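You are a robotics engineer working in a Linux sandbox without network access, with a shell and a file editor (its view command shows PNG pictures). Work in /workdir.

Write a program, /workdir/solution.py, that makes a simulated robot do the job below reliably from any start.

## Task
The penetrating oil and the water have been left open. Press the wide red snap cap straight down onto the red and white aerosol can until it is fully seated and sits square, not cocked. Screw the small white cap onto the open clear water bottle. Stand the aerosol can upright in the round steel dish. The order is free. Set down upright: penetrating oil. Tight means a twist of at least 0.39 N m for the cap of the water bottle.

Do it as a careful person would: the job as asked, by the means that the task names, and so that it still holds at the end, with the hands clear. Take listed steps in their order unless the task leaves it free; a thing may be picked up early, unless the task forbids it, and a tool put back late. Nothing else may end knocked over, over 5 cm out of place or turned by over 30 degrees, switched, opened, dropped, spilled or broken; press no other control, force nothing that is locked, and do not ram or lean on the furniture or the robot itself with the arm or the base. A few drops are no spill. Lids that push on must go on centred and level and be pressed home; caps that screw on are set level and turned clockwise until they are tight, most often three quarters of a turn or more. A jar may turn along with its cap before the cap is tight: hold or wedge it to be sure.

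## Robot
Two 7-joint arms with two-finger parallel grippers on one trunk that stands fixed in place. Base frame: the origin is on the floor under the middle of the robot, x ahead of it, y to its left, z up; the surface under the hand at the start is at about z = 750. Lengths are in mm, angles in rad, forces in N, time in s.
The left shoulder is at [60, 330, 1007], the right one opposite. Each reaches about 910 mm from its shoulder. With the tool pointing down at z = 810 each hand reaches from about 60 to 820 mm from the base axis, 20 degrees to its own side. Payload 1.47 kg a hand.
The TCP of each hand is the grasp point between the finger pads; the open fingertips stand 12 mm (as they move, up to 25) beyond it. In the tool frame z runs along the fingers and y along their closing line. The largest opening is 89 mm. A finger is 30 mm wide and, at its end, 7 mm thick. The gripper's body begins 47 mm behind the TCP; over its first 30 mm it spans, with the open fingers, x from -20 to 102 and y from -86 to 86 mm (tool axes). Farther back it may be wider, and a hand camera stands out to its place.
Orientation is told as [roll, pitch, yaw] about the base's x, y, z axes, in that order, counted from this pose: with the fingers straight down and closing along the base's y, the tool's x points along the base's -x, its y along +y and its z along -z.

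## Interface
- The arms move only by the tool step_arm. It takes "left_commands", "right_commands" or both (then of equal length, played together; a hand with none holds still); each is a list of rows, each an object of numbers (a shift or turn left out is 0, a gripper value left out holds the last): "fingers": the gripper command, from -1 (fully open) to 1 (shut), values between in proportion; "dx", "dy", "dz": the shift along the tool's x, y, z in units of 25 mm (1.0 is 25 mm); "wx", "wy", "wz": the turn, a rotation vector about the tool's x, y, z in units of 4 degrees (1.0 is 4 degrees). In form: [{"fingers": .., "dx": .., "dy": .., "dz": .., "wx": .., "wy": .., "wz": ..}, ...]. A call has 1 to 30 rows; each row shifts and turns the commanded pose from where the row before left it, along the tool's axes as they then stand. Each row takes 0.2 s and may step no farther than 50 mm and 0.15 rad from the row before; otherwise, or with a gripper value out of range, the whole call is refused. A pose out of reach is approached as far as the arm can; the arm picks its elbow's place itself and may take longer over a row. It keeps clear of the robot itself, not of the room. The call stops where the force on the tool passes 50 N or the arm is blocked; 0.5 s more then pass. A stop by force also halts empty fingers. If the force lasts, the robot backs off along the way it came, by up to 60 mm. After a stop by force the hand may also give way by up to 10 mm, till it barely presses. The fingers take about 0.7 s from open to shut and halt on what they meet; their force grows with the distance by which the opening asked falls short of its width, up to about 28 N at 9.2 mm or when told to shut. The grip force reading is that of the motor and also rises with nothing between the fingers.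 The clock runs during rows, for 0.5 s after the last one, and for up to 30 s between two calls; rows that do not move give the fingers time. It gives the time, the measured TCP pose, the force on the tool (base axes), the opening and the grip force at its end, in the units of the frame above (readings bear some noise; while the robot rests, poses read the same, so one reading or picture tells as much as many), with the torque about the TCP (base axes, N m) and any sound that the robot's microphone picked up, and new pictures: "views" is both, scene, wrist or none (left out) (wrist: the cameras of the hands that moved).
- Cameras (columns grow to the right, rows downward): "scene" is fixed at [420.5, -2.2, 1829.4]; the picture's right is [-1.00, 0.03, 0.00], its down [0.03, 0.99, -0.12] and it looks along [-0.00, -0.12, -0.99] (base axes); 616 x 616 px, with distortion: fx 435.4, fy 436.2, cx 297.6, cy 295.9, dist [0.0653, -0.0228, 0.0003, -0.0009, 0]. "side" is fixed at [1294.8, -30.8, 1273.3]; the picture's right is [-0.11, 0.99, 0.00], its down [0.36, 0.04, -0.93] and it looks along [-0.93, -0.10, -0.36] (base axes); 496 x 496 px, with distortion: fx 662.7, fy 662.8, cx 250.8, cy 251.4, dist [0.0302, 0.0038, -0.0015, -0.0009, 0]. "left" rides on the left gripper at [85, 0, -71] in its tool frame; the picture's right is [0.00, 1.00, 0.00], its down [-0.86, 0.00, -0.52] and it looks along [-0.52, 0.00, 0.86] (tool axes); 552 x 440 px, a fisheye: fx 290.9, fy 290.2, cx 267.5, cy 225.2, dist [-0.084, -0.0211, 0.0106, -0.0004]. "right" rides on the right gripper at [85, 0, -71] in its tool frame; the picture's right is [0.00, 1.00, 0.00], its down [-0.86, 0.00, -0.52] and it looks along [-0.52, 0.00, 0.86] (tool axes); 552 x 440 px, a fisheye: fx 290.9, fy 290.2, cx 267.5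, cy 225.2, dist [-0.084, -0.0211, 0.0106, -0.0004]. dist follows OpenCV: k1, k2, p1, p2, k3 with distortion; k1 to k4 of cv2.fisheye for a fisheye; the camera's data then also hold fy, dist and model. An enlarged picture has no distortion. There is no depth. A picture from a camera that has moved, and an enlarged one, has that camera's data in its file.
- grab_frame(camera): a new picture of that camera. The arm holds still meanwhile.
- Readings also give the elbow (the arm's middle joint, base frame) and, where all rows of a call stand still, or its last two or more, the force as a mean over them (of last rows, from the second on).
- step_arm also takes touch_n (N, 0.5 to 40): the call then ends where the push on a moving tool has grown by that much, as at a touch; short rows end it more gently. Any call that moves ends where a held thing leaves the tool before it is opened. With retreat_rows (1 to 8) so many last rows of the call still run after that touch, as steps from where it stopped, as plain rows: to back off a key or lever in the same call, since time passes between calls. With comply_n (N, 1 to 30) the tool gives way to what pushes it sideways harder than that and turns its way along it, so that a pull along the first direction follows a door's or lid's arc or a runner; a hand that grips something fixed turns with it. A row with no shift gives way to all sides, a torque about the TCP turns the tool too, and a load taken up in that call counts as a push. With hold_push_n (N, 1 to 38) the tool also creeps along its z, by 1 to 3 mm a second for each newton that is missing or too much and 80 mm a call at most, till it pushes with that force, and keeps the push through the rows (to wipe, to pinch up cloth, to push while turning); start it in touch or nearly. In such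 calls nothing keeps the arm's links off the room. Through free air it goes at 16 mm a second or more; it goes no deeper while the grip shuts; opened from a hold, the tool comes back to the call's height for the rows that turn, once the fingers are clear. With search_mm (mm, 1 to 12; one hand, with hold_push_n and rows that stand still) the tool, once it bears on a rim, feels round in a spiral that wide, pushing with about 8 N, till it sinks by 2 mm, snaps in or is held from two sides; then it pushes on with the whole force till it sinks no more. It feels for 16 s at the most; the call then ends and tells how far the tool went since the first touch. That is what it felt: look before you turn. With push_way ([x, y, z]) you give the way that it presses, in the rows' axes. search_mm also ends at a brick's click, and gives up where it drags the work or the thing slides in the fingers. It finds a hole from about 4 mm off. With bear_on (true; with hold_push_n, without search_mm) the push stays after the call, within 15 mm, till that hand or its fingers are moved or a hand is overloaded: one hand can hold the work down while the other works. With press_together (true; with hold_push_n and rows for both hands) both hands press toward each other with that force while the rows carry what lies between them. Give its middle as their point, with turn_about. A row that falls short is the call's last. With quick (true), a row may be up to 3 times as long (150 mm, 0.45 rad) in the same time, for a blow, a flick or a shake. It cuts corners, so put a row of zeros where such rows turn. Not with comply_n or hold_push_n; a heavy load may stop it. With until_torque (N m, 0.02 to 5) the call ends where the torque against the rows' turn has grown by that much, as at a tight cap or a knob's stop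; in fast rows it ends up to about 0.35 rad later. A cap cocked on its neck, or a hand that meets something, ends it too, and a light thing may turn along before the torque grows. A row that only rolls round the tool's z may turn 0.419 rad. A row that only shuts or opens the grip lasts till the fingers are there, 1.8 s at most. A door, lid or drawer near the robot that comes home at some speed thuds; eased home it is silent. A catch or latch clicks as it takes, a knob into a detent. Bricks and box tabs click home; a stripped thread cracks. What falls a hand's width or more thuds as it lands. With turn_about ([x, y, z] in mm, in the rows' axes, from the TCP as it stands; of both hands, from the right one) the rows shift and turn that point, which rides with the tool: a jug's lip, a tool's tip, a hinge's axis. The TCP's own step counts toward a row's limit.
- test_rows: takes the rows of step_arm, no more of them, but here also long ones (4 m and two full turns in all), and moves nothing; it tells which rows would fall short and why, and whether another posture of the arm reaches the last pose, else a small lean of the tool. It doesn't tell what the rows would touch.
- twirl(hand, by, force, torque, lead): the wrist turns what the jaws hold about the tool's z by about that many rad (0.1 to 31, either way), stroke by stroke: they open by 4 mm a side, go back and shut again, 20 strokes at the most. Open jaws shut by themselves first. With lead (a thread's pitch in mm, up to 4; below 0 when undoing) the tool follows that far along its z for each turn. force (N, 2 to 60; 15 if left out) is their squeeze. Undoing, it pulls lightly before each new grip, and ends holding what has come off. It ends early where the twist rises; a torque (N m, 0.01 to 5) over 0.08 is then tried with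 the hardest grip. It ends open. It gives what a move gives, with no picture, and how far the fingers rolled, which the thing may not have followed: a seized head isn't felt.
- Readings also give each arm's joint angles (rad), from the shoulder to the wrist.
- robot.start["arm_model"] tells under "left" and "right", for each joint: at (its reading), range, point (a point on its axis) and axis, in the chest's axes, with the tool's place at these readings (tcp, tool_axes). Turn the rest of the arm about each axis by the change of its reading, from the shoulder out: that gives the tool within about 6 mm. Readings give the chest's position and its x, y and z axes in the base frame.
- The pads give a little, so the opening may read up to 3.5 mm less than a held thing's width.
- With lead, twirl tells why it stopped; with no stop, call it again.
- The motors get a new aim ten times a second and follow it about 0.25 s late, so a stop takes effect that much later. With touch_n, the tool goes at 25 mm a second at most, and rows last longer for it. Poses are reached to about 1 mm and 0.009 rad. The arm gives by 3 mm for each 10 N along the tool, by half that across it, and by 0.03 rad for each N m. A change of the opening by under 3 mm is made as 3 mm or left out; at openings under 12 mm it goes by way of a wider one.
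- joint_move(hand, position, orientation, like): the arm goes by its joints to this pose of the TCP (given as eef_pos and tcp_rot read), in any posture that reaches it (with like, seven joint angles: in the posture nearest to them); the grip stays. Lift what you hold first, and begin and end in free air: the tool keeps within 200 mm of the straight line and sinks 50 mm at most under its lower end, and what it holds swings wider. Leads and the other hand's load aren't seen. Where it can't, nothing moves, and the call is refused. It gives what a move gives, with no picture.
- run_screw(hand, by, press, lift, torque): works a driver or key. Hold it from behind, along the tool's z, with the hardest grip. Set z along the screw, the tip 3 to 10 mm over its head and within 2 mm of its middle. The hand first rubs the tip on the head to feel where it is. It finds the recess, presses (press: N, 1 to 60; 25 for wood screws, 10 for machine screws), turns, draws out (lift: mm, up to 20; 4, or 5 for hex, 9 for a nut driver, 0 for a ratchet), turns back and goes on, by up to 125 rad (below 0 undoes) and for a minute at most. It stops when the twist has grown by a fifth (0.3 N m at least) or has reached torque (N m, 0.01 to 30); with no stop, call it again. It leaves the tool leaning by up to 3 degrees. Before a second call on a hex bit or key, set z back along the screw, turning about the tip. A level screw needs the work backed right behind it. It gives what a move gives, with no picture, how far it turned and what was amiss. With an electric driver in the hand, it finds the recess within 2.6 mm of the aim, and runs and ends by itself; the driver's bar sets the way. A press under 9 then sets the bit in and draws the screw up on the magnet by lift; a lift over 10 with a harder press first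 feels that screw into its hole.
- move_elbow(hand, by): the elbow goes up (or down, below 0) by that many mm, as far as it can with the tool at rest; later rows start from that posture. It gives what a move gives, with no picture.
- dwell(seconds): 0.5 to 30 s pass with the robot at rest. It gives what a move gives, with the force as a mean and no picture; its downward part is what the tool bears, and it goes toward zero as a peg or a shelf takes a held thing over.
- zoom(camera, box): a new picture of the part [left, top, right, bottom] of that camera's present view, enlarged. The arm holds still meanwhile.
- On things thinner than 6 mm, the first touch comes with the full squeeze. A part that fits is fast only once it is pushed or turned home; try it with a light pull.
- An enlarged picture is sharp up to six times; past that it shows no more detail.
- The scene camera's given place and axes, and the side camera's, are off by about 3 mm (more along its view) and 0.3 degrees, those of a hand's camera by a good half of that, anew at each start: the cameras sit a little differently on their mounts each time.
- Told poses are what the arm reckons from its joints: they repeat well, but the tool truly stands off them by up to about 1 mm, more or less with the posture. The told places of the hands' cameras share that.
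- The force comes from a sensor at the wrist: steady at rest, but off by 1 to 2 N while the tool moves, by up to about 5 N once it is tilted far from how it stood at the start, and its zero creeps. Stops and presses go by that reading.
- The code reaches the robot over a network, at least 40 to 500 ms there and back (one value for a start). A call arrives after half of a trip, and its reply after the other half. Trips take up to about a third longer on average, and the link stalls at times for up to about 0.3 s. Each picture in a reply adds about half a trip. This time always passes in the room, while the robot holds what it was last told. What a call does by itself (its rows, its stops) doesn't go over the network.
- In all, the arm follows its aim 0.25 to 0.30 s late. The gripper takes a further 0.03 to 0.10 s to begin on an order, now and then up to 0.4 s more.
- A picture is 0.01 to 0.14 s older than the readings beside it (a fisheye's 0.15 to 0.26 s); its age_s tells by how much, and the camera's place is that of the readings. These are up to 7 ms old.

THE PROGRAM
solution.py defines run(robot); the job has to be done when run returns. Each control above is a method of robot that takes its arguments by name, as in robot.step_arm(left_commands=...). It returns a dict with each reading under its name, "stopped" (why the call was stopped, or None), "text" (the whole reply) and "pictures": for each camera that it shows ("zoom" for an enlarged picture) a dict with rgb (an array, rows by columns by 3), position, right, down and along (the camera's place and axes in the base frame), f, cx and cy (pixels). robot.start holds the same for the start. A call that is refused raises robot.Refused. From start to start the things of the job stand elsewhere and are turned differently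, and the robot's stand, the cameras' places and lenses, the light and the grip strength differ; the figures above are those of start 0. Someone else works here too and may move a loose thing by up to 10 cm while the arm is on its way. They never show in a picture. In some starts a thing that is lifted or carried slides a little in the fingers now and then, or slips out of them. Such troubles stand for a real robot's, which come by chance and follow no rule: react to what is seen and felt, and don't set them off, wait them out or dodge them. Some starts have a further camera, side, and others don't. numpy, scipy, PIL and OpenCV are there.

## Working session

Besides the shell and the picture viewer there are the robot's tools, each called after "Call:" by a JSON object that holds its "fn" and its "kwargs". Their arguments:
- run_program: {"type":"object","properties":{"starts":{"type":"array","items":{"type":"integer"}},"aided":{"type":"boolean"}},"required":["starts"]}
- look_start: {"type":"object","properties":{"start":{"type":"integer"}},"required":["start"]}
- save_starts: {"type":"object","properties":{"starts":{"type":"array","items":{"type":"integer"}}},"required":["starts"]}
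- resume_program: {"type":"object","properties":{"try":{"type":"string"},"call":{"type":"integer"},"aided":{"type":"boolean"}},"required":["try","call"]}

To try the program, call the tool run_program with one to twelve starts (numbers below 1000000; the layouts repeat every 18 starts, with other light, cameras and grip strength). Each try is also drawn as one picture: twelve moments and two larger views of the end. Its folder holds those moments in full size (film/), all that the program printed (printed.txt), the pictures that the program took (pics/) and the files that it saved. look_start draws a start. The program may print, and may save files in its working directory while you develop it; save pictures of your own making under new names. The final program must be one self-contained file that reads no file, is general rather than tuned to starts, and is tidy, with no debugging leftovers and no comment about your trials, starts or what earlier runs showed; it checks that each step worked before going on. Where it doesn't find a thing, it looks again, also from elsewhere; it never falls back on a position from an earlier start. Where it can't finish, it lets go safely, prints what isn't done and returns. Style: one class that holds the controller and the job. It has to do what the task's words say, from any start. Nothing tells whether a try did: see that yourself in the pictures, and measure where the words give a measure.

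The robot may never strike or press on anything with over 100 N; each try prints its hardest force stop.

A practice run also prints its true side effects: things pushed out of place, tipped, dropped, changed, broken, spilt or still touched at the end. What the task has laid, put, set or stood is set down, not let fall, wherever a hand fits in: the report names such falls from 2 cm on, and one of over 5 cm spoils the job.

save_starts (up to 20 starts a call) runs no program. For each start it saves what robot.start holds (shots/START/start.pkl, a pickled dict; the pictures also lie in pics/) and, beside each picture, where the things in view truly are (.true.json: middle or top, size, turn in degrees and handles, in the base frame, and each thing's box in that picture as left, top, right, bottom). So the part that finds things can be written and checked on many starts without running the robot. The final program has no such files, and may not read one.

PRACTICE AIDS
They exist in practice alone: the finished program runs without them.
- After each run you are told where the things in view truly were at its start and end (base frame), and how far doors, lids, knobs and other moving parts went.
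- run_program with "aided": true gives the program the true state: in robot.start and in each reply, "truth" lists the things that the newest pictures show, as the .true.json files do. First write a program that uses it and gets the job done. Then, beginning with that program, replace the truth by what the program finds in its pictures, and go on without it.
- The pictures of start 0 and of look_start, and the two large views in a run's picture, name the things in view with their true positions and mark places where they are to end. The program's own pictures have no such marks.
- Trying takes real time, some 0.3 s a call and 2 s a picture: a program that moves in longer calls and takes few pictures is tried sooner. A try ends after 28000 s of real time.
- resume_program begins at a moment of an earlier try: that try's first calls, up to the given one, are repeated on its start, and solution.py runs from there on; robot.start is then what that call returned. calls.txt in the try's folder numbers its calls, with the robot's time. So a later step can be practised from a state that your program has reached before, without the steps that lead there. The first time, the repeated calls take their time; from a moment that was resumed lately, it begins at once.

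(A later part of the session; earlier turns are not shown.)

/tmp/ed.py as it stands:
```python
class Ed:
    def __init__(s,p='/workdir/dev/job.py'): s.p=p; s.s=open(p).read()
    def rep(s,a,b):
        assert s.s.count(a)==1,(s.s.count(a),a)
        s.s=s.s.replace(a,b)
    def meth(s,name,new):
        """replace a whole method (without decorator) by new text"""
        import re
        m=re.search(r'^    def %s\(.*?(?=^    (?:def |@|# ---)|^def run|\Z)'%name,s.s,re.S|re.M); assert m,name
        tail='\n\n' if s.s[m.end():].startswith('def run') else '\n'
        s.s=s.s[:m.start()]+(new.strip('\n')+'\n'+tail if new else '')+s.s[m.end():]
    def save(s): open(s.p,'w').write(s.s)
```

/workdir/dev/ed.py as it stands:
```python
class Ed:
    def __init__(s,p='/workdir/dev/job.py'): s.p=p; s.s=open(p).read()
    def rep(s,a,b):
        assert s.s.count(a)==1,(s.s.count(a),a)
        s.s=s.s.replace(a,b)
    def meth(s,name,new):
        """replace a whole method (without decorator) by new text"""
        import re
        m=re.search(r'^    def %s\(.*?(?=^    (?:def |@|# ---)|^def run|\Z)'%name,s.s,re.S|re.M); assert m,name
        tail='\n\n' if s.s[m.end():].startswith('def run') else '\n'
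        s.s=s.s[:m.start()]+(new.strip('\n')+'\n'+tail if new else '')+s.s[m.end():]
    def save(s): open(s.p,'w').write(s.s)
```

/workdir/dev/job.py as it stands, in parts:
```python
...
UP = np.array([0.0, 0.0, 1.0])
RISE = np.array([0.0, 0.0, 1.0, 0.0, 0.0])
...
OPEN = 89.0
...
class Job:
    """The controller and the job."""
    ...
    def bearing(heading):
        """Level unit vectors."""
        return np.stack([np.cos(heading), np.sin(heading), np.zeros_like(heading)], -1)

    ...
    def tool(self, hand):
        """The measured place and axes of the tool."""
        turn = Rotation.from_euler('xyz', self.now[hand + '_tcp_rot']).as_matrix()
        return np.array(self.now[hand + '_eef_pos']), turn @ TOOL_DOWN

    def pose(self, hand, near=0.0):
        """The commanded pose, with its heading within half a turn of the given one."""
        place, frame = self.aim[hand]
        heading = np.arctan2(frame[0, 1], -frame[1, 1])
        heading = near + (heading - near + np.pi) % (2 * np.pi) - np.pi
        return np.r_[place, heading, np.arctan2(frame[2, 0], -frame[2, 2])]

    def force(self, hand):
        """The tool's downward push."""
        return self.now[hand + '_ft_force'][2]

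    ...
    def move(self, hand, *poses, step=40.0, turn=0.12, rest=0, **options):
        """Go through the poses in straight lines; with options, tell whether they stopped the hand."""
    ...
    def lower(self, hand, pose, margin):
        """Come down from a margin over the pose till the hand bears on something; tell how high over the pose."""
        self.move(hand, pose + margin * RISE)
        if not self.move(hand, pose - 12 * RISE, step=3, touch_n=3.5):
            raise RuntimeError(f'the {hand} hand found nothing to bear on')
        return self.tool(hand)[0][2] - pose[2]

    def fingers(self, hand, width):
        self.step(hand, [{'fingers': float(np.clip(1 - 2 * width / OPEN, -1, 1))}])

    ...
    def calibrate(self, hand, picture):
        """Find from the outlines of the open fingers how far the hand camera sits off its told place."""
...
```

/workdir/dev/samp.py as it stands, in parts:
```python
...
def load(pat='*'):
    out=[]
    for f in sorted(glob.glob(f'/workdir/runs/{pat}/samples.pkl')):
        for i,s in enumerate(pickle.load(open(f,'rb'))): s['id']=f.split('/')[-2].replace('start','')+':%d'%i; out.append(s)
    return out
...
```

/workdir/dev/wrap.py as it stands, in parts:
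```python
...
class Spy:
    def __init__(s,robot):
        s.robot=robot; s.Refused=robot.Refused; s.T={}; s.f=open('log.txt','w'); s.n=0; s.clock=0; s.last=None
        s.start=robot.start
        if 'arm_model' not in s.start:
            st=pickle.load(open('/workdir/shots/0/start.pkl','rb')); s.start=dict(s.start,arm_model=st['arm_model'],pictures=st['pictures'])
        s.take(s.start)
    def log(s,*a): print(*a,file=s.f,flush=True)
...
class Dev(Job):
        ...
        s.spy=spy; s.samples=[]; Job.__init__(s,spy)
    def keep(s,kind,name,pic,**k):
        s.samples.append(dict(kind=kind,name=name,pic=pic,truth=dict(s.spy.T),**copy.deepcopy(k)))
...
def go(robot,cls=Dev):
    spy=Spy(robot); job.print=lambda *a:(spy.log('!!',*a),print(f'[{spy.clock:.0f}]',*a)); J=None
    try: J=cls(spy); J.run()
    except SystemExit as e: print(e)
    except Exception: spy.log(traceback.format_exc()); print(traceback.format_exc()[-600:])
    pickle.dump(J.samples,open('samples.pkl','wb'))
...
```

Call:
{"fn": "resume_program", "kwargs": {"try": "023_start226", "call": 108, "aided": true}}

```text
start 226: the program crashed; ended at 214 s after 0 calls; force stops 0; side effects: lubricant/cap is still touched; picture: runs/024_start226/film.png
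truly, at the start (base frame, mm): penetrating oil can middle [720.0, -146.0, 831.0], turned -133.0 degrees; bottle of water middle [313.0, 194.0, 844.0], turned 143.0 degrees; nipple dish top [299.0, -78.0, 764.0], turned 32.0 degrees; spoke 6 anticlockwise of the valve hole middle [656.0, 309.0, 867.0], turned to -0.0 degrees (shut 0.0, open 25.0); spoke 8 anticlockwise of the valve hole middle [669.0, 299.0, 868.0], turned to 0.0 degrees (shut 0.0, open 25.0); spoke 4 anticlockwise of the valve hole middle [628.0, 367.0, 867.0], turned to -0.0 degrees (shut 0.0, open 25.0); spoke 5 anticlockwise of the valve hole middle [624.0, 342.0, 842.0], turned to 0.0 degrees (shut 0.0, open 25.0); spoke 3 anticlockwise of the valve hole middle [621.0, 358.0, 842.0], turned to -0.0 degrees (shut 0.0, open 25.0); spoke 2 anticlockwise of the valve hole middle [627.0, 383.0, 862.0], turned to -0.0 degrees (shut 0.0, open 25.0); spoke 7 anticlockwise of the valve hole middle [665.0, 292.0, 842.0], turned to 0.0 degrees (shut 0.0, open 25.0); spoke 9 anticlockwise of the valve hole middle [678.0, 284.0, 836.0], turned to 0.0 degrees (shut 0.0, open 25.0); kitchen scale tare button middle [544.0, -575.0, 769.0], slid to -0.0 (shut 0.0, open 2.0); cap of the water bottle middle [460.0, -20.0, 758.0], turned -90.0 degrees; spoke 10 anticlockwise of the valve hole middle [728.0, 283.0, 850.0], turned to 0.0 degrees (shut 0.0, open 25.0); spoke 1 anticlockwise of the valve hole middle [633.0, 419.0, 825.0], turned to -0.0 degrees (shut 0.0, open 25.0); spoke 12 anticlockwise of the valve hole middle [744.0, 286.0, 848.0], turned to 0.0 degrees (shut 0.0, open 25.0)
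truly, at the end (base frame, mm): penetrating oil can middle [720.0, -146.0, 831.0], turned -133.0 degrees; bottle of water middle [312.0, 194.0, 844.0], turned 142.0 degrees; nipple dish top [299.0, -78.0, 764.0], turned 32.0 degrees; lid middle [719.0, -144.0, 904.0], turned -81.0 degrees; axle nut middle [640.0, -235.0, 754.0], turned -90.0 degrees; strip of grey tape middle [827.0, 30.0, 752.0], turned -90.0 degrees; oily sprocket middle [675.0, -370.0, 751.0], turned -90.0 degrees; spanner middle [535.0, -300.0, 754.0], turned -78.0 degrees; flat screwdriver middle [920.0, -365.0, 762.0], turned -90.0 degrees; jar lid middle [845.0, -430.0, 849.0], turned -90.0 degrees; glass jar middle [845.0, -430.0, 801.0], turned -90.0 degrees; spoke nipple middle [715.0, 213.0, 854.0], turned 21.0 degrees; spoke nipple middle [680.0, 218.0, 863.0], turned 40.0 degrees; spoke nipple middle [748.0, 216.0, 843.0], turned 41.0 degrees; cap of the water bottle middle [312.0, 194.0, 934.0], turned 10.0 degrees; coiled rim tape middle [1055.0, -20.0, 764.0], turned -84.0 degrees
truly, parts that move: spoke 6 anticlockwise of the valve hole turns from 0 (shut) to 25 (open) degrees: -0 at the start, -0 to -0 on the way, -0 at the end; spoke 8 anticlockwise of the valve hole turns from 0 (shut) to 25 (open) degrees: 0 at the start, 0 to 0 on the way, 0 at the end; spoke 4 anticlockwise of the valve hole turns from 0 (shut) to 25 (open) degrees: -0 at the start, -0 to -0 on the way, -0 at the end; spoke 5 anticlockwise of the valve hole turns from 0 (shut) to 25 (open) degrees: 0 at the start, 0 to 0 on the way, 0 at the end; spoke 3 anticlockwise of the valve hole turns from 0 (shut) to 25 (open) degrees: -0 at the start, -0 to -0 on the way, -0 at the end; spoke 2 anticlockwise of the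 valve hole turns from 0 (shut) to 25 (open) degrees: -0 at the start, -0 to -0 on the way, -0 at the end; spoke 7 anticlockwise of the valve hole turns from 0 (shut) to 25 (open) degrees: 0 at the start, 0 to 0 on the way, 0 at the end; spoke 9 anticlockwise of the valve hole turns from 0 (shut) to 25 (open) degrees: 0 at the start, 0 to 0 on the way, 0 at the end
Traceback (most recent call last):
  File "/workdir/dev/wrap.py", line 78, in go
    try: J=cls(spy); J.run()
           ~~~^^^^^
  File "/workdir/dev/wrap.py", line 36, in __init__
    s.spy=spy; s.samples=[]; Job.__init__(s,spy)
                             ~~~~~~~~~~~~^^^^^^^
  File "/workdir/dev/job.py", line 102, in __init__
    self.calibrate(hand, robot.start['pictures'][hand])
                         ~~~~~~~~~~~~~~~~~~~~~~~^^^^^^
KeyError: 'left'

Traceback (most recent call last):
  File "solution.py", line 11, in run
    def run(robot): wrap.go(robot,X)
                    ~~~~~~~^^^^^^^^^
  File "/workdir/dev/wrap.py", line 81, in go
    pickle.dump(J.samples,open('samples.pkl','wb'))
                ^^^^^^^^^
AttributeError: 'NoneType' object has no attribute 'samples'
```

```bash
cd /workdir; python - <<'EOF'
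import sys; sys.path.insert(0,'dev')
from ed import Ed
e=Ed('/workdir/dev/wrap.py')
e.rep("""            st=pickle.load(open('/workdir/shots/0/start.pkl','rb')); s.start=dict(s.start,arm_model=st['arm_model'],pictures=st['pictures'])
""","""            if 'left_eef_pos' not in s.start: s.start=robot.dwell(seconds=0.5)
            st=pickle.load(open('/workdir/shots/0/start.pkl','rb')); s.start=dict(st,**{k:v for k,v in s.start.items() if k!='pictures'})
""")
e.rep("""    def keep(s,kind""","""    def calibrate(s,hand,pic):
        if s.spy.n or 'arm_model' in s.spy.robot.start: Job.calibrate(s,hand,pic)
    def keep(s,kind""")
e.save()
EOF
```

```text
(no output)
```

Call:
{"fn": "resume_program", "kwargs": {"try": "023_start226", "call": 108, "aided": true}}

```text
start 226: the program crashed; ended at 214 s after 0 calls; force stops 0; side effects: lubricant/cap is still touched; picture: runs/025_start226/film.png
truly, at the start (base frame, mm): penetrating oil can middle [720.0, -146.0, 831.0], turned -133.0 degrees; bottle of water middle [313.0, 194.0, 844.0], turned 143.0 degrees; nipple dish top [299.0, -78.0, 764.0], turned 32.0 degrees; spoke 6 anticlockwise of the valve hole middle [656.0, 309.0, 867.0], turned to -0.0 degrees (shut 0.0, open 25.0); spoke 8 anticlockwise of the valve hole middle [669.0, 299.0, 868.0], turned to 0.0 degrees (shut 0.0, open 25.0); spoke 4 anticlockwise of the valve hole middle [628.0, 367.0, 867.0], turned to -0.0 degrees (shut 0.0, open 25.0); spoke 5 anticlockwise of the valve hole middle [624.0, 342.0, 842.0], turned to 0.0 degrees (shut 0.0, open 25.0); spoke 3 anticlockwise of the valve hole middle [621.0, 358.0, 842.0], turned to -0.0 degrees (shut 0.0, open 25.0); spoke 2 anticlockwise of the valve hole middle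 [627.0, 383.0, 862.0], turned to -0.0 degrees (shut 0.0, open 25.0); spoke 7 anticlockwise of the valve hole middle [665.0, 292.0, 842.0], turned to 0.0 degrees (shut 0.0, open 25.0); spoke 9 anticlockwise of the valve hole middle [678.0, 284.0, 836.0], turned to 0.0 degrees (shut 0.0, open 25.0); kitchen scale tare button middle [544.0, -575.0, 769.0], slid to -0.0 (shut 0.0, open 2.0); cap of the water bottle middle [460.0, -20.0, 758.0], turned -90.0 degrees; spoke 10 anticlockwise of the valve hole middle [728.0, 283.0, 850.0], turned to 0.0 degrees (shut 0.0, open 25.0); spoke 1 anticlockwise of the valve hole middle [633.0, 419.0, 825.0], turned to -0.0 degrees (shut 0.0, open 25.0); spoke 12 anticlockwise of the valve hole middle [744.0, 286.0, 848.0], turned to 0.0 degrees (shut 0.0, open 25.0)
truly, at the end (base frame, mm): penetrating oil can middle [720.0, -146.0, 831.0], turned -133.0 degrees; bottle of water middle [312.0, 194.0, 844.0], turned 142.0 degrees; nipple dish top [299.0, -78.0, 764.0], turned 32.0 degrees; lid middle [719.0, -144.0, 904.0], turned -81.0 degrees; axle nut middle [640.0, -235.0, 754.0], turned -90.0 degrees; strip of grey tape middle [827.0, 30.0, 752.0], turned -90.0 degrees; oily sprocket middle [675.0, -370.0, 751.0], turned -90.0 degrees; spanner middle [535.0, -300.0, 754.0], turned -78.0 degrees; flat screwdriver middle [920.0, -365.0, 762.0], turned -90.0 degrees; jar lid middle [845.0, -430.0, 849.0], turned -90.0 degrees; glass jar middle [845.0, -430.0, 801.0], turned -90.0 degrees; spoke nipple middle [715.0, 213.0, 854.0], turned 21.0 degrees; spoke nipple middle [680.0, 218.0, 863.0], turned 40.0 degrees; spoke nipple middle [748.0, 216.0, 843.0], turned 41.0 degrees; spoke nipple middle [648.0, 231.0, 870.0], turned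 22.0 degrees; cap of the water bottle middle [312.0, 194.0, 934.0], turned 10.0 degrees
truly, parts that move: spoke 6 anticlockwise of the valve hole turns from 0 (shut) to 25 (open) degrees: -0 at the start, -0 to -0 on the way, -0 at the end; spoke 8 anticlockwise of the valve hole turns from 0 (shut) to 25 (open) degrees: 0 at the start, 0 to 0 on the way, 0 at the end; spoke 4 anticlockwise of the valve hole turns from 0 (shut) to 25 (open) degrees: -0 at the start, -0 to -0 on the way, -0 at the end; spoke 5 anticlockwise of the valve hole turns from 0 (shut) to 25 (open) degrees: 0 at the start, 0 to 0 on the way, 0 at the end; spoke 3 anticlockwise of the valve hole turns from 0 (shut) to 25 (open) degrees: -0 at the start, -0 to -0 on the way, -0 at the end; spoke 2 anticlockwise of the valve hole turns from 0 (shut) to 25 (open) degrees: -0 at the start, -0 to -0 on the way, -0 at the end; spoke 7 anticlockwise of the valve hole turns from 0 (shut) to 25 (open) degrees: 0 at the start, 0 to 0 on the way, 0 at the end; spoke 9 anticlockwise of the valve hole turns from 0 (shut) to 25 (open) degrees: 0 at the start, 0 to 0 on the way, 0 at the end
Traceback (most recent call last):
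  File "/workdir/dev/wrap.py", line 81, in go
    try: J=cls(spy); J.run()
           ~~~^^^^^
  File "/workdir/dev/wrap.py", line 37, in __init__
    s.spy=spy; s.samples=[]; Job.__init__(s,spy)
                             ~~~~~~~~~~~~^^^^^^^
  File "/workdir/dev/job.py", line 102, in __init__
    self.calibrate(hand, robot.start['pictures'][hand])
                         ~~~~~~~~~~~~~~~~~~~~~~~^^^^^^
KeyError: 'left'

Traceback (most recent call last):
  File "solution.py", line 11, in run
    def run(robot): wrap.go(robot,X)
                    ~~~~~~~^^^^^^^^^
  File "/workdir/dev/wrap.py", line 84, in go
    pickle.dump(J.samples,open('samples.pkl','wb'))
                ^^^^^^^^^
AttributeError: 'NoneType' object has no attribute 'samples'
```

```bash
cd /workdir; python - <<'EOF'
import sys; sys.path.insert(0,'dev')
from ed import Ed
e=Ed('/workdir/dev/wrap.py')
e.rep("""        if 'arm_model' not in s.start:
""","""        s.resumed='left' not in (s.start.get('pictures') or {}) or 'right' not in s.start['pictures'] or 'arm_model' not in s.start
        if s.resumed:
            s.log('resumed',sorted(s.start))
""")
e.rep("if s.spy.n or 'arm_model' in s.spy.robot.start:","if s.spy.n or not s.spy.resumed:")
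e.rep("    pickle.dump(J.samples","    if J: pickle.dump(J.samples")
e.save()
EOF
sed -n 8,22p dev/wrap.py
```

```text
NAMES={'penetrating oil can':'can','lid':'lid','cap of the water bottle':'cap','bottle of water':'bottle','steel parts dish':'dish'}
class Spy:
    def __init__(s,robot):
        s.robot=robot; s.Refused=robot.Refused; s.T={}; s.f=open('log.txt','w'); s.n=0; s.clock=0; s.last=None
        s.start=robot.start
        s.resumed='left' not in (s.start.get('pictures') or {}) or 'right' not in s.start['pictures'] or 'arm_model' not in s.start
        if s.resumed:
            s.log('resumed',sorted(s.start))
            if 'left_eef_pos' not in s.start: s.start=robot.dwell(seconds=0.5)
            st=pickle.load(open('/workdir/shots/0/start.pkl','rb')); s.start=dict(st,**{k:v for k,v in s.start.items() if k!='pictures'})
        s.take(s.start)
    def log(s,*a): print(*a,file=s.f,flush=True)
    def take(s,r):
        for t in r.get('truth',[]):
            n=NAMES.get(t['name'])
```

Call:
{"fn": "resume_program", "kwargs": {"try": "023_start226", "call": 108, "aided": true}}

```text
start 226: the program ran to its end; ended at 225 s after 8 calls; force stops 0; side effects: none; picture: runs/026_start226/film.png
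truly, at the start (base frame, mm): penetrating oil can middle [720.0, -146.0, 831.0], turned -133.0 degrees; bottle of water middle [313.0, 194.0, 844.0], turned 143.0 degrees; nipple dish top [299.0, -78.0, 764.0], turned 32.0 degrees; spoke 6 anticlockwise of the valve hole middle [656.0, 309.0, 867.0], turned to -0.0 degrees (shut 0.0, open 25.0); spoke 8 anticlockwise of the valve hole middle [669.0, 299.0, 868.0], turned to 0.0 degrees (shut 0.0, open 25.0); spoke 4 anticlockwise of the valve hole middle [628.0, 367.0, 867.0], turned to -0.0 degrees (shut 0.0, open 25.0); spoke 5 anticlockwise of the valve hole middle [624.0, 342.0, 842.0], turned to 0.0 degrees (shut 0.0, open 25.0); spoke 3 anticlockwise of the valve hole middle [621.0, 358.0, 842.0], turned to -0.0 degrees (shut 0.0, open 25.0); spoke 2 anticlockwise of the valve hole middle [627.0, 383.0, 862.0], turned to -0.0 degrees (shut 0.0, open 25.0); spoke 7 anticlockwise of the valve hole middle [665.0, 292.0, 842.0], turned to 0.0 degrees (shut 0.0, open 25.0); spoke 9 anticlockwise of the valve hole middle [678.0, 284.0, 836.0], turned to 0.0 degrees (shut 0.0, open 25.0); kitchen scale tare button middle [544.0, -575.0, 769.0], slid to -0.0 (shut 0.0, open 2.0); cap of the water bottle middle [460.0, -20.0, 758.0], turned -90.0 degrees; spoke 10 anticlockwise of the valve hole middle [728.0, 283.0, 850.0], turned to 0.0 degrees (shut 0.0, open 25.0); spoke 1 anticlockwise of the valve hole middle [633.0, 419.0, 825.0], turned to -0.0 degrees (shut 0.0, open 25.0); spoke 12 anticlockwise of the valve hole middle [744.0, 286.0, 848.0], turned to 0.0 degrees (shut 0.0, open 25.0)
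truly, at the end (base frame, mm): penetrating oil can middle [720.0, -146.0, 831.0], turned -133.0 degrees; bottle of water middle [312.0, 194.0, 844.0], turned 142.0 degrees; nipple dish top [299.0, -78.0, 764.0], turned 32.0 degrees; lid middle [730.0, -152.0, 904.0], turned -103.0 degrees; axle nut middle [640.0, -235.0, 754.0], turned -90.0 degrees; strip of grey tape middle [827.0, 30.0, 752.0], turned -90.0 degrees; oily sprocket middle [675.0, -370.0, 751.0], turned -90.0 degrees; spanner middle [535.0, -300.0, 754.0], turned -78.0 degrees; flat screwdriver middle [920.0, -365.0, 762.0], turned -90.0 degrees; jar lid middle [845.0, -430.0, 849.0], turned -90.0 degrees; glass jar middle [845.0, -430.0, 801.0], turned -90.0 degrees; spoke nipple middle [715.0, 213.0, 854.0], turned 21.0 degrees; spoke nipple middle [680.0, 218.0, 863.0], turned 40.0 degrees; spoke nipple middle [748.0, 216.0, 843.0], turned 41.0 degrees; spoke nipple middle [648.0, 231.0, 870.0], turned 22.0 degrees; spoke nipple middle [780.0, 227.0, 831.0], turned 18.0 degrees
truly, parts that move: spoke 6 anticlockwise of the valve hole turns from 0 (shut) to 25 (open) degrees: -0 at the start, -0 to -0 on the way, -0 at the end; spoke 8 anticlockwise of the valve hole turns from 0 (shut) to 25 (open) degrees: 0 at the start, 0 to 0 on the way, 0 at the end; spoke 4 anticlockwise of the valve hole turns from 0 (shut) to 25 (open) degrees: -0 at the start, -0 to -0 on the way, -0 at the end; spoke 5 anticlockwise of the valve hole turns from 0 (shut) to 25 (open) degrees: 0 at the start, 0 to 0 on the way, 0 at the end; spoke 3 anticlockwise of the valve hole turns from 0 (shut) to 25 (open) degrees: -0 at the start, -0 to -0 on the way, -0 at the end; spoke 2 anticlockwise of the valve hole turns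 from 0 (shut) to 25 (open) degrees: -0 at the start, -0 to -0 on the way, -0 at the end; spoke 7 anticlockwise of the valve hole turns from 0 (shut) to 25 (open) degrees: 0 at the start, 0 to 0 on the way, 0 at the end; spoke 9 anticlockwise of the valve hole turns from 0 (shut) to 25 (open) degrees: 0 at the start, 0 to 0 on the way, 0 at the end
60 [717.5, -142.5, 911.6] [0.4, -0.6, 1.4] 66.1 17.1 [719.0, -144.0, 904.0] 0 [720.0, -146.0, 831.0]
63 [717.6, -142.7, 911.7] [0.1, -0.4, 1.1] 66.1 6.7 [719.0, -144.0, 905.0] 0 [720.0, -146.0, 831.0]
66 [717.4, -142.5, 911.8] [-0.7, -0.6, 1.6] 66.1 1.2 [730.0, -151.0, 904.0] 13 [720.0, -145.0, 831.0]
69 [717.1, -142.3, 910.7] [-0.5, 0.1, 0.8] 68.9 0.2 [729.0, -152.0, 904.0] 13 [720.0, -146.0, 831.0]
72 [716.7, -142.2, 911.8] [-0.4, 0.4, 0.6] 72.1 0.0 [730.0, -152.0, 904.0] 13 [720.0, -146.0, 831.0]
76 [716.7, -142.3, 911.6] [-0.3, 0.4, 0.6] 75.9 0.1 [730.0, -152.0, 904.0] 13 [720.0, -146.0, 831.0]
82 [716.7, -142.3, 911.6] [-0.4, 0.4, 0.6] 81.9 0.0 [730.0, -152.0, 904.0] 13 [720.0, -146.0, 831.0]
89 [716.7, -142.3, 911.6] [-0.4, 0.6, 0.5] 88.9 0.0 [730.0, -152.0, 904.0] 13 [720.0, -146.0, 831.0]
```

```bash
cd /workdir; grep -h "snap" runs/02[0-3]*/log.txt | grep -o "F \[[^]]*\]" | tr '\n' ' '; echo; for d in runs/023*; do grep -B1 "snap$" $d/log.txt | grep -o "F \[[^]]*\]" | tr '\n' ' '; echo; done
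cat > dev/x2.py <<'EOF'
import sys; sys.path.insert(0,'/workdir/dev')
import wrap, job, numpy as np
from job import *
class X(wrap.Dev):
    def st(s):
        T=s.spy.T; return np.subtract(T['lid']['centre'],T['can']['centre'])-(0,0,73),T['lid']['tilt']
    def run(s):
        h='right'; home=s.pose(h); a=s.bearing(home[3]); b=np.cross(UP,a)
        can0=np.array(s.spy.T['can']['centre'])
        first=True
        for lift in (2,0,1,3):
          for da,db in ((0,0),(-2.5,0),(2.5,0),(0,2.5),(-2,2),(0,-2.5)):
            if not first:
                # regrasp where the lid is
                d,t=s.st(); c=np.array(s.spy.T['lid']['centre'])
                p=home.copy(); p[:3]=c+(0,0,8)-1.5*a
                s.move(h,p,step=8,rest=1); s.fingers(h,0)
                s.move(h,p+22*RISE,step=10)
                c=np.array(s.spy.T['lid']['centre']); can=np.array(s.spy.T['can']['centre'])
                q=s.pose(h); q[:2]+=(can-c+da*a+db*b)[:2]; s.move(h,q,rest=2)
                q[2]-=c[2]-904
                s.lower(h,q,8)
            first=False
            d0,t0=s.st(); F=s.now[h+'_ft_force']
            if lift: s.move(h,s.pose(h)+lift*RISE,rest=2)
            d1,t1=s.st(); F1=s.now[h+'_ft_force']; w=s.now[h+'_width']
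            s.fingers(h,OPEN); d2,t2=s.st()
            f=lambda d:'(%.0f %.0f %.0f)'%(d@a,d@b,d[2])
            print(lift,f(d0),t0,F[2],'|',f(d1),F1[2],w,'|',f(d2),t2)
            if t2>4:
                # nudge it back: shut across the other way is not possible here, so lift and drop it
                print('cocked'); 
                c=np.array(s.spy.T['lid']['centre']); p=home.copy(); p[:3]=c+(0,0,8)-1.5*a
                s.move(h,p,step=8,rest=1); s.fingers(h,0); s.move(h,p+12*RISE,step=10)
                c=np.array(s.spy.T['lid']['centre']); can=np.array(s.spy.T['can']['centre'])
                q=s.pose(h); q[:2]+=(can-c)[:2]; q[4]-=np.radians(s.spy.T['lid']['tilt'])*np.sign(d2@a)*-1*-1; q[2]-=c[2]-908; s.move(h,q,step=5,rest=2)
                print('  back',s.st()); s.fingers(h,OPEN); print('  ',s.st())
                if s.st()[1]>4: return
def run(robot): wrap.go(robot,X)
EOF
cp dev/x2.py solution.py
```

```text
F [-2.6, -1.7, 14.4] F [-3.1, 0.5, 16.7] F [-4.7, -1.5, 23.0] F [-3.6, -1.1, 16.3] F [-2.5, -0.8, 13.0] F [-3.7, -0.6, 15.5] F [-3.4, -2.7, 17.5] F [-2.1, -1.2, 15.8] F [-4.5, -1.7, 22.2] F [-4.4, 3.2, 21.6] F [-2.0, -0.5, 18.6] F [-4.2, -1.8, 22.2] F [-2.5, -3.4, 14.2] 
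F [-2.5, -0.8, 13.0] 
F [-1.2, -0.5, 12.7] F [-3.7, -0.6, 15.5] 
F [-3.4, -2.7, 17.5] 
F [-2.1, -1.2, 15.8] 
F [-4.5, -1.7, 22.2] 



F [-4.4, 3.2, 21.6] 
F [-2.0, -0.5, 18.6] 
F [-0.8, -0.9, 19.8] F [-4.2, -1.8, 22.2] 
F [-1.4, -2.7, 11.9] F [-2.5, -3.4, 14.2] 
```

Call:
{"fn": "resume_program", "kwargs": {"try": "023_start226", "call": 108, "aided": true}}

```text
start 226: the program ran to its end; ended at 226 s after 7 calls; force stops 0; side effects: none; picture: runs/027_start226/film.png
truly, at the start (base frame, mm): penetrating oil can middle [720.0, -146.0, 831.0], turned -133.0 degrees; bottle of water middle [313.0, 194.0, 844.0], turned 143.0 degrees; nipple dish top [299.0, -78.0, 764.0], turned 32.0 degrees; spoke 6 anticlockwise of the valve hole middle [656.0, 309.0, 867.0], turned to -0.0 degrees (shut 0.0, open 25.0); spoke 8 anticlockwise of the valve hole middle [669.0, 299.0, 868.0], turned to 0.0 degrees (shut 0.0, open 25.0); spoke 4 anticlockwise of the valve hole middle [628.0, 367.0, 867.0], turned to -0.0 degrees (shut 0.0, open 25.0); spoke 5 anticlockwise of the valve hole middle [624.0, 342.0, 842.0], turned to 0.0 degrees (shut 0.0, open 25.0); spoke 3 anticlockwise of the valve hole middle [621.0, 358.0, 842.0], turned to -0.0 degrees (shut 0.0, open 25.0); spoke 2 anticlockwise of the valve hole middle [627.0, 383.0, 862.0], turned to -0.0 degrees (shut 0.0, open 25.0); spoke 7 anticlockwise of the valve hole middle [665.0, 292.0, 842.0], turned to 0.0 degrees (shut 0.0, open 25.0); spoke 9 anticlockwise of the valve hole middle [678.0, 284.0, 836.0], turned to 0.0 degrees (shut 0.0, open 25.0); kitchen scale tare button middle [544.0, -575.0, 769.0], slid to -0.0 (shut 0.0, open 2.0); cap of the water bottle middle [460.0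, -20.0, 758.0], turned -90.0 degrees; spoke 10 anticlockwise of the valve hole middle [728.0, 283.0, 850.0], turned to 0.0 degrees (shut 0.0, open 25.0); spoke 1 anticlockwise of the valve hole middle [633.0, 419.0, 825.0], turned to -0.0 degrees (shut 0.0, open 25.0); spoke 12 anticlockwise of the valve hole middle [744.0, 286.0, 848.0], turned to 0.0 degrees (shut 0.0, open 25.0)
truly, at the end (base frame, mm): penetrating oil can middle [707.0, -135.0, 831.0], turned -133.0 degrees; bottle of water middle [312.0, 194.0, 844.0], turned 142.0 degrees; nipple dish top [299.0, -78.0, 764.0], turned 32.0 degrees; lid middle [688.0, -125.0, 903.0], turned -118.0 degrees; axle nut middle [640.0, -235.0, 754.0], turned -90.0 degrees; strip of grey tape middle [827.0, 30.0, 752.0], turned -90.0 degrees; oily sprocket middle [675.0, -370.0, 751.0], turned -90.0 degrees; spanner middle [535.0, -300.0, 754.0], turned -78.0 degrees; flat screwdriver middle [920.0, -365.0, 762.0], turned -90.0 degrees; jar lid middle [845.0, -430.0, 849.0], turned -90.0 degrees; glass jar middle [845.0, -430.0, 801.0], turned -90.0 degrees; spoke nipple middle [715.0, 213.0, 854.0], turned 21.0 degrees; spoke nipple middle [680.0, 218.0, 863.0], turned 40.0 degrees; spoke nipple middle [748.0, 216.0, 843.0], turned 41.0 degrees; cap of the water bottle middle [312.0, 194.0, 934.0], turned 10.0 degrees; spoke nipple middle [648.0, 231.0, 870.0], turned 22.0 degrees
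truly, parts that move: spoke 6 anticlockwise of the valve hole turns from 0 (shut) to 25 (open) degrees: -0 at the start, -0 to -0 on the way, -0 at the end; spoke 8 anticlockwise of the valve hole turns from 0 (shut) to 25 (open) degrees: 0 at the start, 0 to 0 on the way, 0 at the end; spoke 4 anticlockwise of the valve hole turns from 0 (shut) to 25 (open) degrees: -0 at the start, -0 to -0 on the way, -0 at the end; spoke 5 anticlockwise of the valve hole turns from 0 (shut) to 25 (open) degrees: 0 at the start, 0 to 0 on the way, 0 at the end; spoke 3 anticlockwise of the valve hole turns from 0 (shut) to 25 (open) degrees: -0 at the start, -0 to -0 on the way, -0 at the end; spoke 2 anticlockwise of the valve hole turns from 0 (shut) to 25 (open) degrees: -0 at the start, -0 to -0 on the way, -0 at the end; spoke 7 anticlockwise of the valve hole turns from 0 (shut) to 25 (open) degrees: 0 at the start, 0 to 0 on the way, 0 at the end; spoke 9 anticlockwise of the valve hole turns from 0 (shut) to 25 (open) degrees: 0 at the start, 0 to 0 on the way, 0 at the end
2 (-2 1 0) 0 1.3 | (-3 1 2) 0.4 66.1 | (19 -9 -2) 29
cocked
  back (array([ 16., -14.,  14.]), 43)
   (array([-19.,  10.,  -1.]), 32)
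```

```bash
cd /workdir; cat runs/027_start226/log.txt | cut -c1-170; cat runs/026_start226/log.txt | cut -c1-150 | head; python - <<'EOF'
import sys; sys.path.insert(0,'dev')
import pickle
from PIL import Image
S=pickle.load(open('runs/023_start226/samples.pkl','rb'))
ims=[Image.fromarray(S[i]['pic']['rgb']) for i in (21,22,23)]
m=Image.new('RGB',(552*3,440))
for k,i in enumerate(ims): m.paste(i,(552*k,0))
m.save('pics/m.png')
print(S[22]['truth']['lid'])
EOF
```

```text
resumed ['arm_model', 'chest axes', 'chest position', 'clock', 'left_eef_pos', 'left_elbow', 'left_finger_force', 'left_ft_force', 'left_joint angles', 'left_moment', 'le
1 [215.3]  r [717.3, -142.2, 913.1] F [-0.3, 0.2, 0.4] Mz 0.0 w 66.1 27.7  
        ~ lid [718, -143, 906] 0 -81
2 [216.6]  r [717.4, -142.2, 913.3] F [-0.3, 0.3, 0.5] Mz -0.01 w 88.9 0.0  
        ~ lid [731, -164, 902] 29 -113
3 [218.4]  r [729.0, -162.8, 909.6] F [-0.4, 0.4, 0.5] Mz -0.01 w 88.9 0.1  
4 [220.6]  r [728.8, -162.0, 910.4] F [0.4, 1.5, 2.7] Mz -0.03 w 65.1 27.6  
        ~ can [720, -147, 831] 0 -134
        ~ lid [732, -164, 910] 23 -112
5 [221.9]  r [728.7, -162.5, 921.4] F [-0.3, 0.6, 0.4] Mz -0.02 w 65.1 27.9  
        ~ lid [732, -164, 921] 23 -112
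6 [224.2]  r [720.4, -147.8, 919.4] F [2.0, -2.9, 11.1] Mz -0.03 w 64.8 27.4  
        ~ can [707, -135, 831] 0 -133
        ~ lid [723, -149, 918] 43 -114
7 [225.9]  r [720.4, -147.7, 919.3] F [-0.2, 0.1, 0.4] Mz 0.0 w 88.9 0.1  
        ~ lid [688, -125, 903] 32 -118
resumed ['arm_model', 'chest axes', 'chest position', 'clock', 'left_eef_pos', 'left_elbow', 'left_finger_force', 'left_ft_force', 'left_joint angles'
1 [215.4]  r [717.5, -142.5, 911.6] F [0.4, -0.6, 1.4] Mz -0.02 w 66.1 17.1  
2 [217.1]  r [717.6, -142.7, 911.7] F [0.1, -0.4, 1.1] Mz -0.01 w 66.1 6.7  
        ~ lid [719, -144, 905] 0 -81
3 [218.8]  r [717.4, -142.5, 911.8] F [-0.7, -0.6, 1.6] Mz -0.02 w 66.1 1.2  
        ~ can [720, -145, 831] 1 -133
        ~ lid [730, -151, 904] 13 -103
4 [219.9]  r [717.1, -142.3, 910.7] F [-0.5, 0.1, 0.8] Mz -0.02 w 68.9 0.2  
        ~ can [720, -146, 831] 0 -133
        ~ lid [729, -152, 904] 13 -103
{'name': 'lid', 'centre': [719.0, -144.0, 904.0], 'size': [66.0, 66.0, 46.0], 'yaw': -81.0, 'tilt': 0, 'foot_top_z': [881.0, 927.0]}
```

View /workdir/pics/m.png

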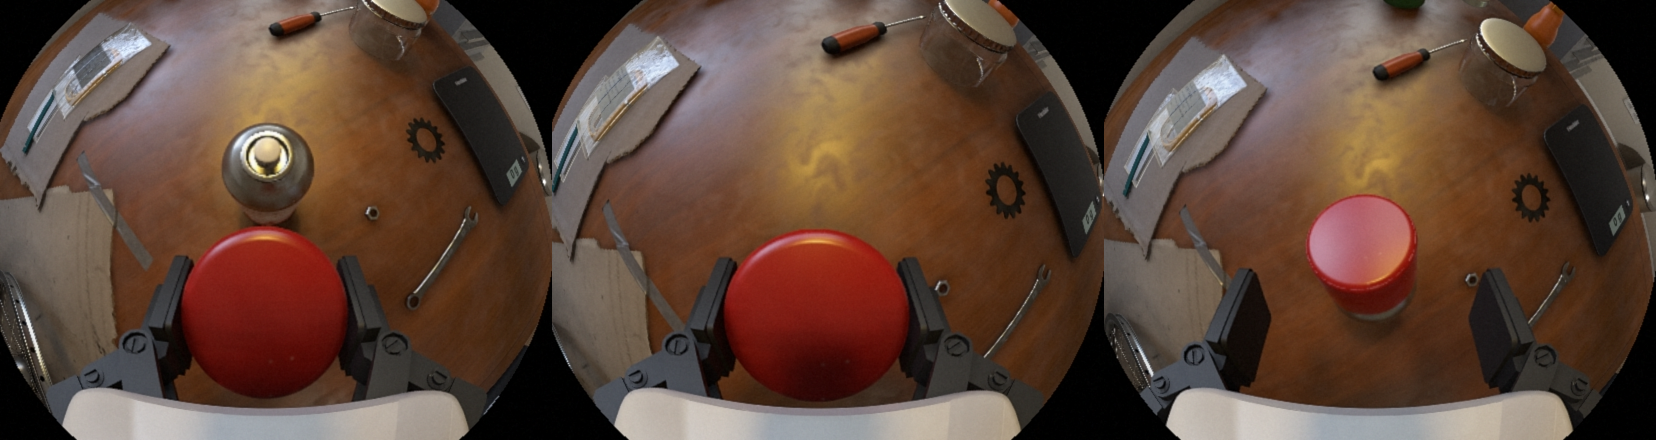

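```bash
cd /workdir; cat > dev/x3.py <<'EOF'
import sys; sys.path.insert(0,'/workdir/dev')
import wrap, job, numpy as np
from job import *
class X(wrap.Dev):
    def st(s):
        T=s.spy.T; return (np.subtract(T['lid']['centre'],T['can']['centre'])-(0,0,73)).tolist(),T['lid']['tilt'],T['lid']['yaw'],T['can']['tilt']
    def run(s):
        h='right'; touch=s.tool(h)[0]
        for k in range(14):
            drift=s.tool(h)[0]-touch
            s.move(h,s.pose(h)-np.r_[0.7*drift[:2],2.5,0,0],rest=2)
            print(k,(s.tool(h)[0]-touch).round(1),s.now[h+'_ft_force'],s.now[h+'_width'],s.st(),s.sounds)
            if 'snap' in s.sounds or s.tool(h)[0][2]<touch[2]-9: break
        p=s.pose(h); p[:3]=s.tool(h)[0]+(0,0,1); s.move(h,p,rest=2); print(s.now[h+'_ft_force'],s.st())
        s.fingers(h,OPEN); print(s.st())
def run(robot): wrap.go(robot,X)
EOF
cp dev/x3.py solution.py
```

```text
(no output)
```

Call:
{"fn": "resume_program", "kwargs": {"try": "023_start226", "call": 108, "aided": true}}

```text
start 226: the program ran to its end; ended at 229 s after 10 calls; force stops 0; side effects: none; picture: runs/028_start226/film.png
truly, at the start (base frame, mm): penetrating oil can middle [720.0, -146.0, 831.0], turned -133.0 degrees; bottle of water middle [313.0, 194.0, 844.0], turned 143.0 degrees; nipple dish top [299.0, -78.0, 764.0], turned 32.0 degrees; spoke 6 anticlockwise of the valve hole middle [656.0, 309.0, 867.0], turned to -0.0 degrees (shut 0.0, open 25.0); spoke 8 anticlockwise of the valve hole middle [669.0, 299.0, 868.0], turned to 0.0 degrees (shut 0.0, open 25.0); spoke 4 anticlockwise of the valve hole middle [628.0, 367.0, 867.0], turned to -0.0 degrees (shut 0.0, open 25.0); spoke 5 anticlockwise of the valve hole middle [624.0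, 342.0, 842.0], turned to 0.0 degrees (shut 0.0, open 25.0); spoke 3 anticlockwise of the valve hole middle [621.0, 358.0, 842.0], turned to -0.0 degrees (shut 0.0, open 25.0); spoke 2 anticlockwise of the valve hole middle [627.0, 383.0, 862.0], turned to -0.0 degrees (shut 0.0, open 25.0); spoke 7 anticlockwise of the valve hole middle [665.0, 292.0, 842.0], turned to 0.0 degrees (shut 0.0, open 25.0); spoke 9 anticlockwise of the valve hole middle [678.0, 284.0, 836.0], turned to 0.0 degrees (shut 0.0, open 25.0); kitchen scale tare button middle [544.0, -575.0, 769.0], slid to -0.0 (shut 0.0, open 2.0); cap of the water bottle middle [460.0, -20.0, 758.0], turned -90.0 degrees; spoke 10 anticlockwise of the valve hole middle [728.0, 283.0, 850.0], turned to 0.0 degrees (shut 0.0, open 25.0); spoke 1 anticlockwise of the valve hole middle [633.0, 419.0, 825.0], turned to -0.0 degrees (shut 0.0, open 25.0); spoke 12 anticlockwise of the valve hole middle [744.0, 286.0, 848.0], turned to 0.0 degrees (shut 0.0, open 25.0)
truly, at the end (base frame, mm): penetrating oil can middle [719.0, -145.0, 831.0], turned -132.0 degrees; bottle of water middle [312.0, 194.0, 844.0], turned 142.0 degrees; nipple dish top [299.0, -78.0, 764.0], turned 32.0 degrees; lid middle [719.0, -145.0, 903.0], turned -81.0 degrees; axle nut middle [640.0, -235.0, 754.0], turned -90.0 degrees; strip of grey tape middle [827.0, 30.0, 752.0], turned -90.0 degrees; oily sprocket middle [675.0, -370.0, 751.0], turned -90.0 degrees; spanner middle [535.0, -300.0, 754.0], turned -78.0 degrees; flat screwdriver middle [920.0, -365.0, 762.0], turned -90.0 degrees; jar lid middle [845.0, -430.0, 849.0], turned -90.0 degrees; glass jar middle [845.0, -430.0, 801.0], turned -90.0 degrees; spoke nipple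 middle [715.0, 213.0, 854.0], turned 21.0 degrees; spoke nipple middle [680.0, 218.0, 863.0], turned 40.0 degrees; spoke nipple middle [748.0, 216.0, 843.0], turned 41.0 degrees; spoke nipple middle [648.0, 231.0, 870.0], turned 22.0 degrees; spoke nipple middle [780.0, 227.0, 831.0], turned 18.0 degrees
truly, parts that move: spoke 6 anticlockwise of the valve hole turns from 0 (shut) to 25 (open) degrees: -0 at the start, -0 to -0 on the way, -0 at the end; spoke 8 anticlockwise of the valve hole turns from 0 (shut) to 25 (open) degrees: 0 at the start, 0 to 0 on the way, 0 at the end; spoke 4 anticlockwise of the valve hole turns from 0 (shut) to 25 (open) degrees: -0 at the start, -0 to -0 on the way, -0 at the end; spoke 5 anticlockwise of the valve hole turns from 0 (shut) to 25 (open) degrees: 0 at the start, 0 to 0 on the way, 0 at the end; spoke 3 anticlockwise of the valve hole turns from 0 (shut) to 25 (open) degrees: -0 at the start, -0 to -0 on the way, -0 at the end; spoke 2 anticlockwise of the valve hole turns from 0 (shut) to 25 (open) degrees: -0 at the start, -0 to -0 on the way, -0 at the end; spoke 7 anticlockwise of the valve hole turns from 0 (shut) to 25 (open) degrees: 0 at the start, 0 to 0 on the way, 0 at the end; spoke 9 anticlockwise of the valve hole turns from 0 (shut) to 25 (open) degrees: 0 at the start, 0 to 0 on the way, 0 at the end
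0 [0.2 0.5 0. ] [0.3, -0.9, 3.7] 66.1 ([-1.0, 2.0, 0.0], 0, -81.0, 0) 
1 [ 0.3  0.2 -0.1] [-0.2, -0.9, 6.7] 66.1 ([-1.0, 2.0, 0.0], 0, -81.0, 0) 
2 [ 0.7 -0.5 -0.3] [-0.4, -2.2, 9.2] 66.1 ([0.0, 0.0, 0.0], 0, -81.0, 0) 
3 [ 0.7 -0.6 -0.4] [0.3, -2.3, 12.0] 66.1 ([0.0, 0.0, 0.0], 0, -81.0, 0) 
4 [ 0.9 -0.8 -0.5] [-0.2, -2.6, 14.2] 66.1 ([0.0, 0.0, 0.0], 0, -81.0, 0) 
5 [ 0.7 -0.7 -0.6] [0.4, -3.1, 17.2] 66.1 ([0.0, 0.0, 0.0], 1, -81.0, 0) 
6 [ 0.7 -0.6 -0.7] [0.1, -4.0, 19.4] 66.1 ([0.0, 0.0, 0.0], 1, -81.0, 0) 
7 [ 0.7 -0.7 -1.7] [-0.4, -5.2, 21.9] 66.1 ([0.0, 0.0, -1.0], 0, -81.0, 0) snap
[1.1, -0.1, 0.9] ([0.0, 0.0, -1.0], 0, -81.0, 0)
([0.0, 0.0, -1.0], 0, -81.0, 0)
```

```bash
cd /workdir; sed -i "s/if 'snap' in s.sounds or s.tool(h)\[0\]\[2\]<touch\[2\]-9: break/if s.force(h)>40 or s.tool(h)[0][2]<touch[2]-12: break/; s/range(14)/range(24)/" dev/x3.py; cp dev/x3.py solution.py; grep -n "" runs/023_start228/calls.txt | sed -n 103,107p
```

```text
103:103 164.5 s step_arm
104:104 168.1 s step_arm
105:105 168.2 s grab_frame
106:106 169.2 s step_arm
107:107 170.4 s step_arm
```

Call:
{"fn": "resume_program", "kwargs": {"try": "023_start228", "call": 105, "aided": true}}

```text
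start 228: the program ran to its end; ended at 192 s after 19 calls; force stops 0; side effects: none; picture: runs/029_start228/film.png
truly, at the start (base frame, mm): penetrating oil can middle [784.0, -19.0, 831.0], turned -38.0 degrees; bottle of water middle [299.0, 122.0, 844.0], turned 178.0 degrees; nipple dish top [273.0, -110.0, 764.0], turned -124.0 degrees; spanner middle [535.0, -200.0, 754.0], turned -78.0 degrees; lid middle [520.0, -40.0, 773.0], turned -90.0 degrees; steel parts dish middle [273.0, -110.0, 771.0], turned -124.0 degrees; axle nut middle [640.0, -135.0, 754.0], turned -90.0 degrees; cap of the water bottle middle [460.0, 80.0, 758.0], turned -90.0 degrees; oily sprocket middle [675.0, -270.0, 751.0], turned -90.0 degrees; kitchen scale tare button middle [544.0, -475.0, 769.0], slid to -0.0 (shut 0.0, open 2.0); kitchen scale middle [630.0, -420.0, 759.0], turned -90.0 degrees
truly, at the end (base frame, mm): penetrating oil can middle [779.0, -17.0, 831.0], turned -35.0 degrees; bottle of water middle [299.0, 122.0, 844.0], turned 178.0 degrees; nipple dish top [273.0, -110.0, 764.0], turned -124.0 degrees; lid middle [779.0, -17.0, 903.0], turned -29.0 degrees; strip of grey tape middle [827.0, 130.0, 752.0], turned -90.0 degrees; axle nut middle [640.0, -135.0, 754.0], turned -90.0 degrees; flat screwdriver middle [920.0, -265.0, 762.0], turned -90.0 degrees; oily sprocket middle [675.0, -270.0, 751.0], turned -90.0 degrees; coiled rim tape middle [1055.0, 80.0, 764.0], turned -84.0 degrees; jar lid middle [845.0, -330.0, 849.0], turned -90.0 degrees; clear bag of the rim tape middle [1067.0, 68.0, 763.0], its own corners [[1021.0, -30.0, 761.0], [1132.0, -19.0, 762.0], [1110.0, 163.0, 767.0], [1006.0, 153.0, 761.0]], 97% lying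 open; glass jar middle [845.0, -330.0, 801.0], turned -90.0 degrees; spoke nipple middle [748.0, 316.0, 843.0], turned 41.0 degrees; spoke nipple middle [715.0, 313.0, 854.0], turned 21.0 degrees; spanner middle [535.0, -200.0, 754.0], turned -78.0 degrees; spoke nipple middle [780.0, 327.0, 831.0], turned 18.0 degrees
truly, parts that move: kitchen scale tare button slides from 0 (shut) to 2 (open) mm: -0 at the start, -0 to -0 on the way, -0 at the end; spoke 6 anticlockwise of the valve hole turns from 0 (shut) to 25 (open) degrees: -0 at the start, -0 to -0 on the way, -0 at the end; spoke 8 anticlockwise of the valve hole turns from 0 (shut) to 25 (open) degrees: 0 at the start, 0 to 0 on the way, 0 at the end; spoke 4 anticlockwise of the valve hole turns from 0 (shut) to 25 (open) degrees: -0 at the start, -0 to -0 on the way, -0 at the end; spoke 5 anticlockwise of the valve hole turns from 0 (shut) to 25 (open) degrees: 0 at the start, 0 to 0 on the way, 0 at the end; spoke 7 anticlockwise of the valve hole turns from 0 (shut) to 25 (open) degrees: 0 at the start, 0 to 0 on the way, 0 at the end; spoke 3 anticlockwise of the valve hole turns from 0 (shut) to 25 (open) degrees: -0 at the start, -0 to -0 on the way, -0 at the end; spoke 2 anticlockwise of the valve hole turns from 0 (shut) to 25 (open) degrees: -0 at the start, -0 to -0 on the way, -0 at the end
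0 [-0.3  0.3  0.4] [1.8, -1.7, 3.1] 66.1 ([-1.0, 2.0, 1.0], 0, -30.0, 1) 
1 [ 0.   0.4 -0.5] [0.5, -1.5, 5.1] 66.1 ([0.0, 1.0, 0.0], 0, -30.0, 0) 
2 [-0.1  0.3 -0.5] [0.4, -1.1, 7.0] 66.1 ([0.0, 1.0, 0.0], 0, -30.0, 0) 
3 [ 0.   0.4 -0.5] [-0.2, -1.3, 8.7] 66.1 ([0.0, 1.0, 0.0], 0, -30.0, 0) 
4 [ 0.1  0.5 -0.6] [-1.2, -1.9, 11.4] 66.1 ([0.0, 1.0, 0.0], 0, -30.0, 0) 
5 [ 0.1  0.4 -0.6] [-0.5, -1.8, 12.7] 66.1 ([0.0, 1.0, 0.0], 0, -30.0, 0) 
6 [ 0.1  0.4 -0.8] [-2.0, -2.4, 15.0] 66.1 ([0.0, 1.0, 0.0], 1, -30.0, 0) 
7 [ 0.3  0.3 -0.8] [-4.0, -2.5, 17.0] 66.1 ([0.0, 0.0, 0.0], 1, -30.0, 0) 
8 [ 0.1  0.3 -1. ] [-2.2, -2.6, 18.4] 66.1 ([0.0, 0.0, 0.0], 1, -30.0, 0) 
9 [ 0.2  0.2 -1.1] [-4.1, -2.7, 21.1] 66.1 ([0.0, 0.0, -1.0], 1, -30.0, 0) 
10 [ 0.1 -0.2 -2.5] [-5.2, -3.1, 22.1] 66.1 ([0.0, 0.0, -1.0], 0, -30.0, 0) snap
11 [ 0.4  0.1 -4.1] [-5.1, -3.7, 23.4] 66.1 ([0.0, 0.0, -1.0], 0, -30.0, 0) snap
12 [ 0.8  0.3 -5.4] [-3.6, -3.2, 23.9] 66.1 ([0.0, 0.0, -1.0], 0, -30.0, 0) snap
13 [ 0.9  0.4 -7.4] [-0.8, -1.7, 24.0] 66.1 ([0.0, 0.0, -1.0], 0, -30.0, 0) snap
14 [ 1.1  0.2 -8.6] [-1.6, -2.2, 25.1] 66.1 ([0.0, 0.0, -1.0], 0, -30.0, 0) snap
15 [  1.1   0.4 -11.3] [1.2, -1.6, 24.3] 66.1 ([0.0, 0.0, -1.0], 0, -30.0, 0) snap
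16 [  0.7   0.3 -12.8] [2.4, -0.9, 24.6] 66.1 ([0.0, 0.0, -1.0], 0, -30.0, 0) snap
[0.0, -0.4, -3.4] ([0.0, 0.0, -1.0], 0, -30.0, 0)
([0.0, 0.0, -1.0], 0, -29.0, 0)
```

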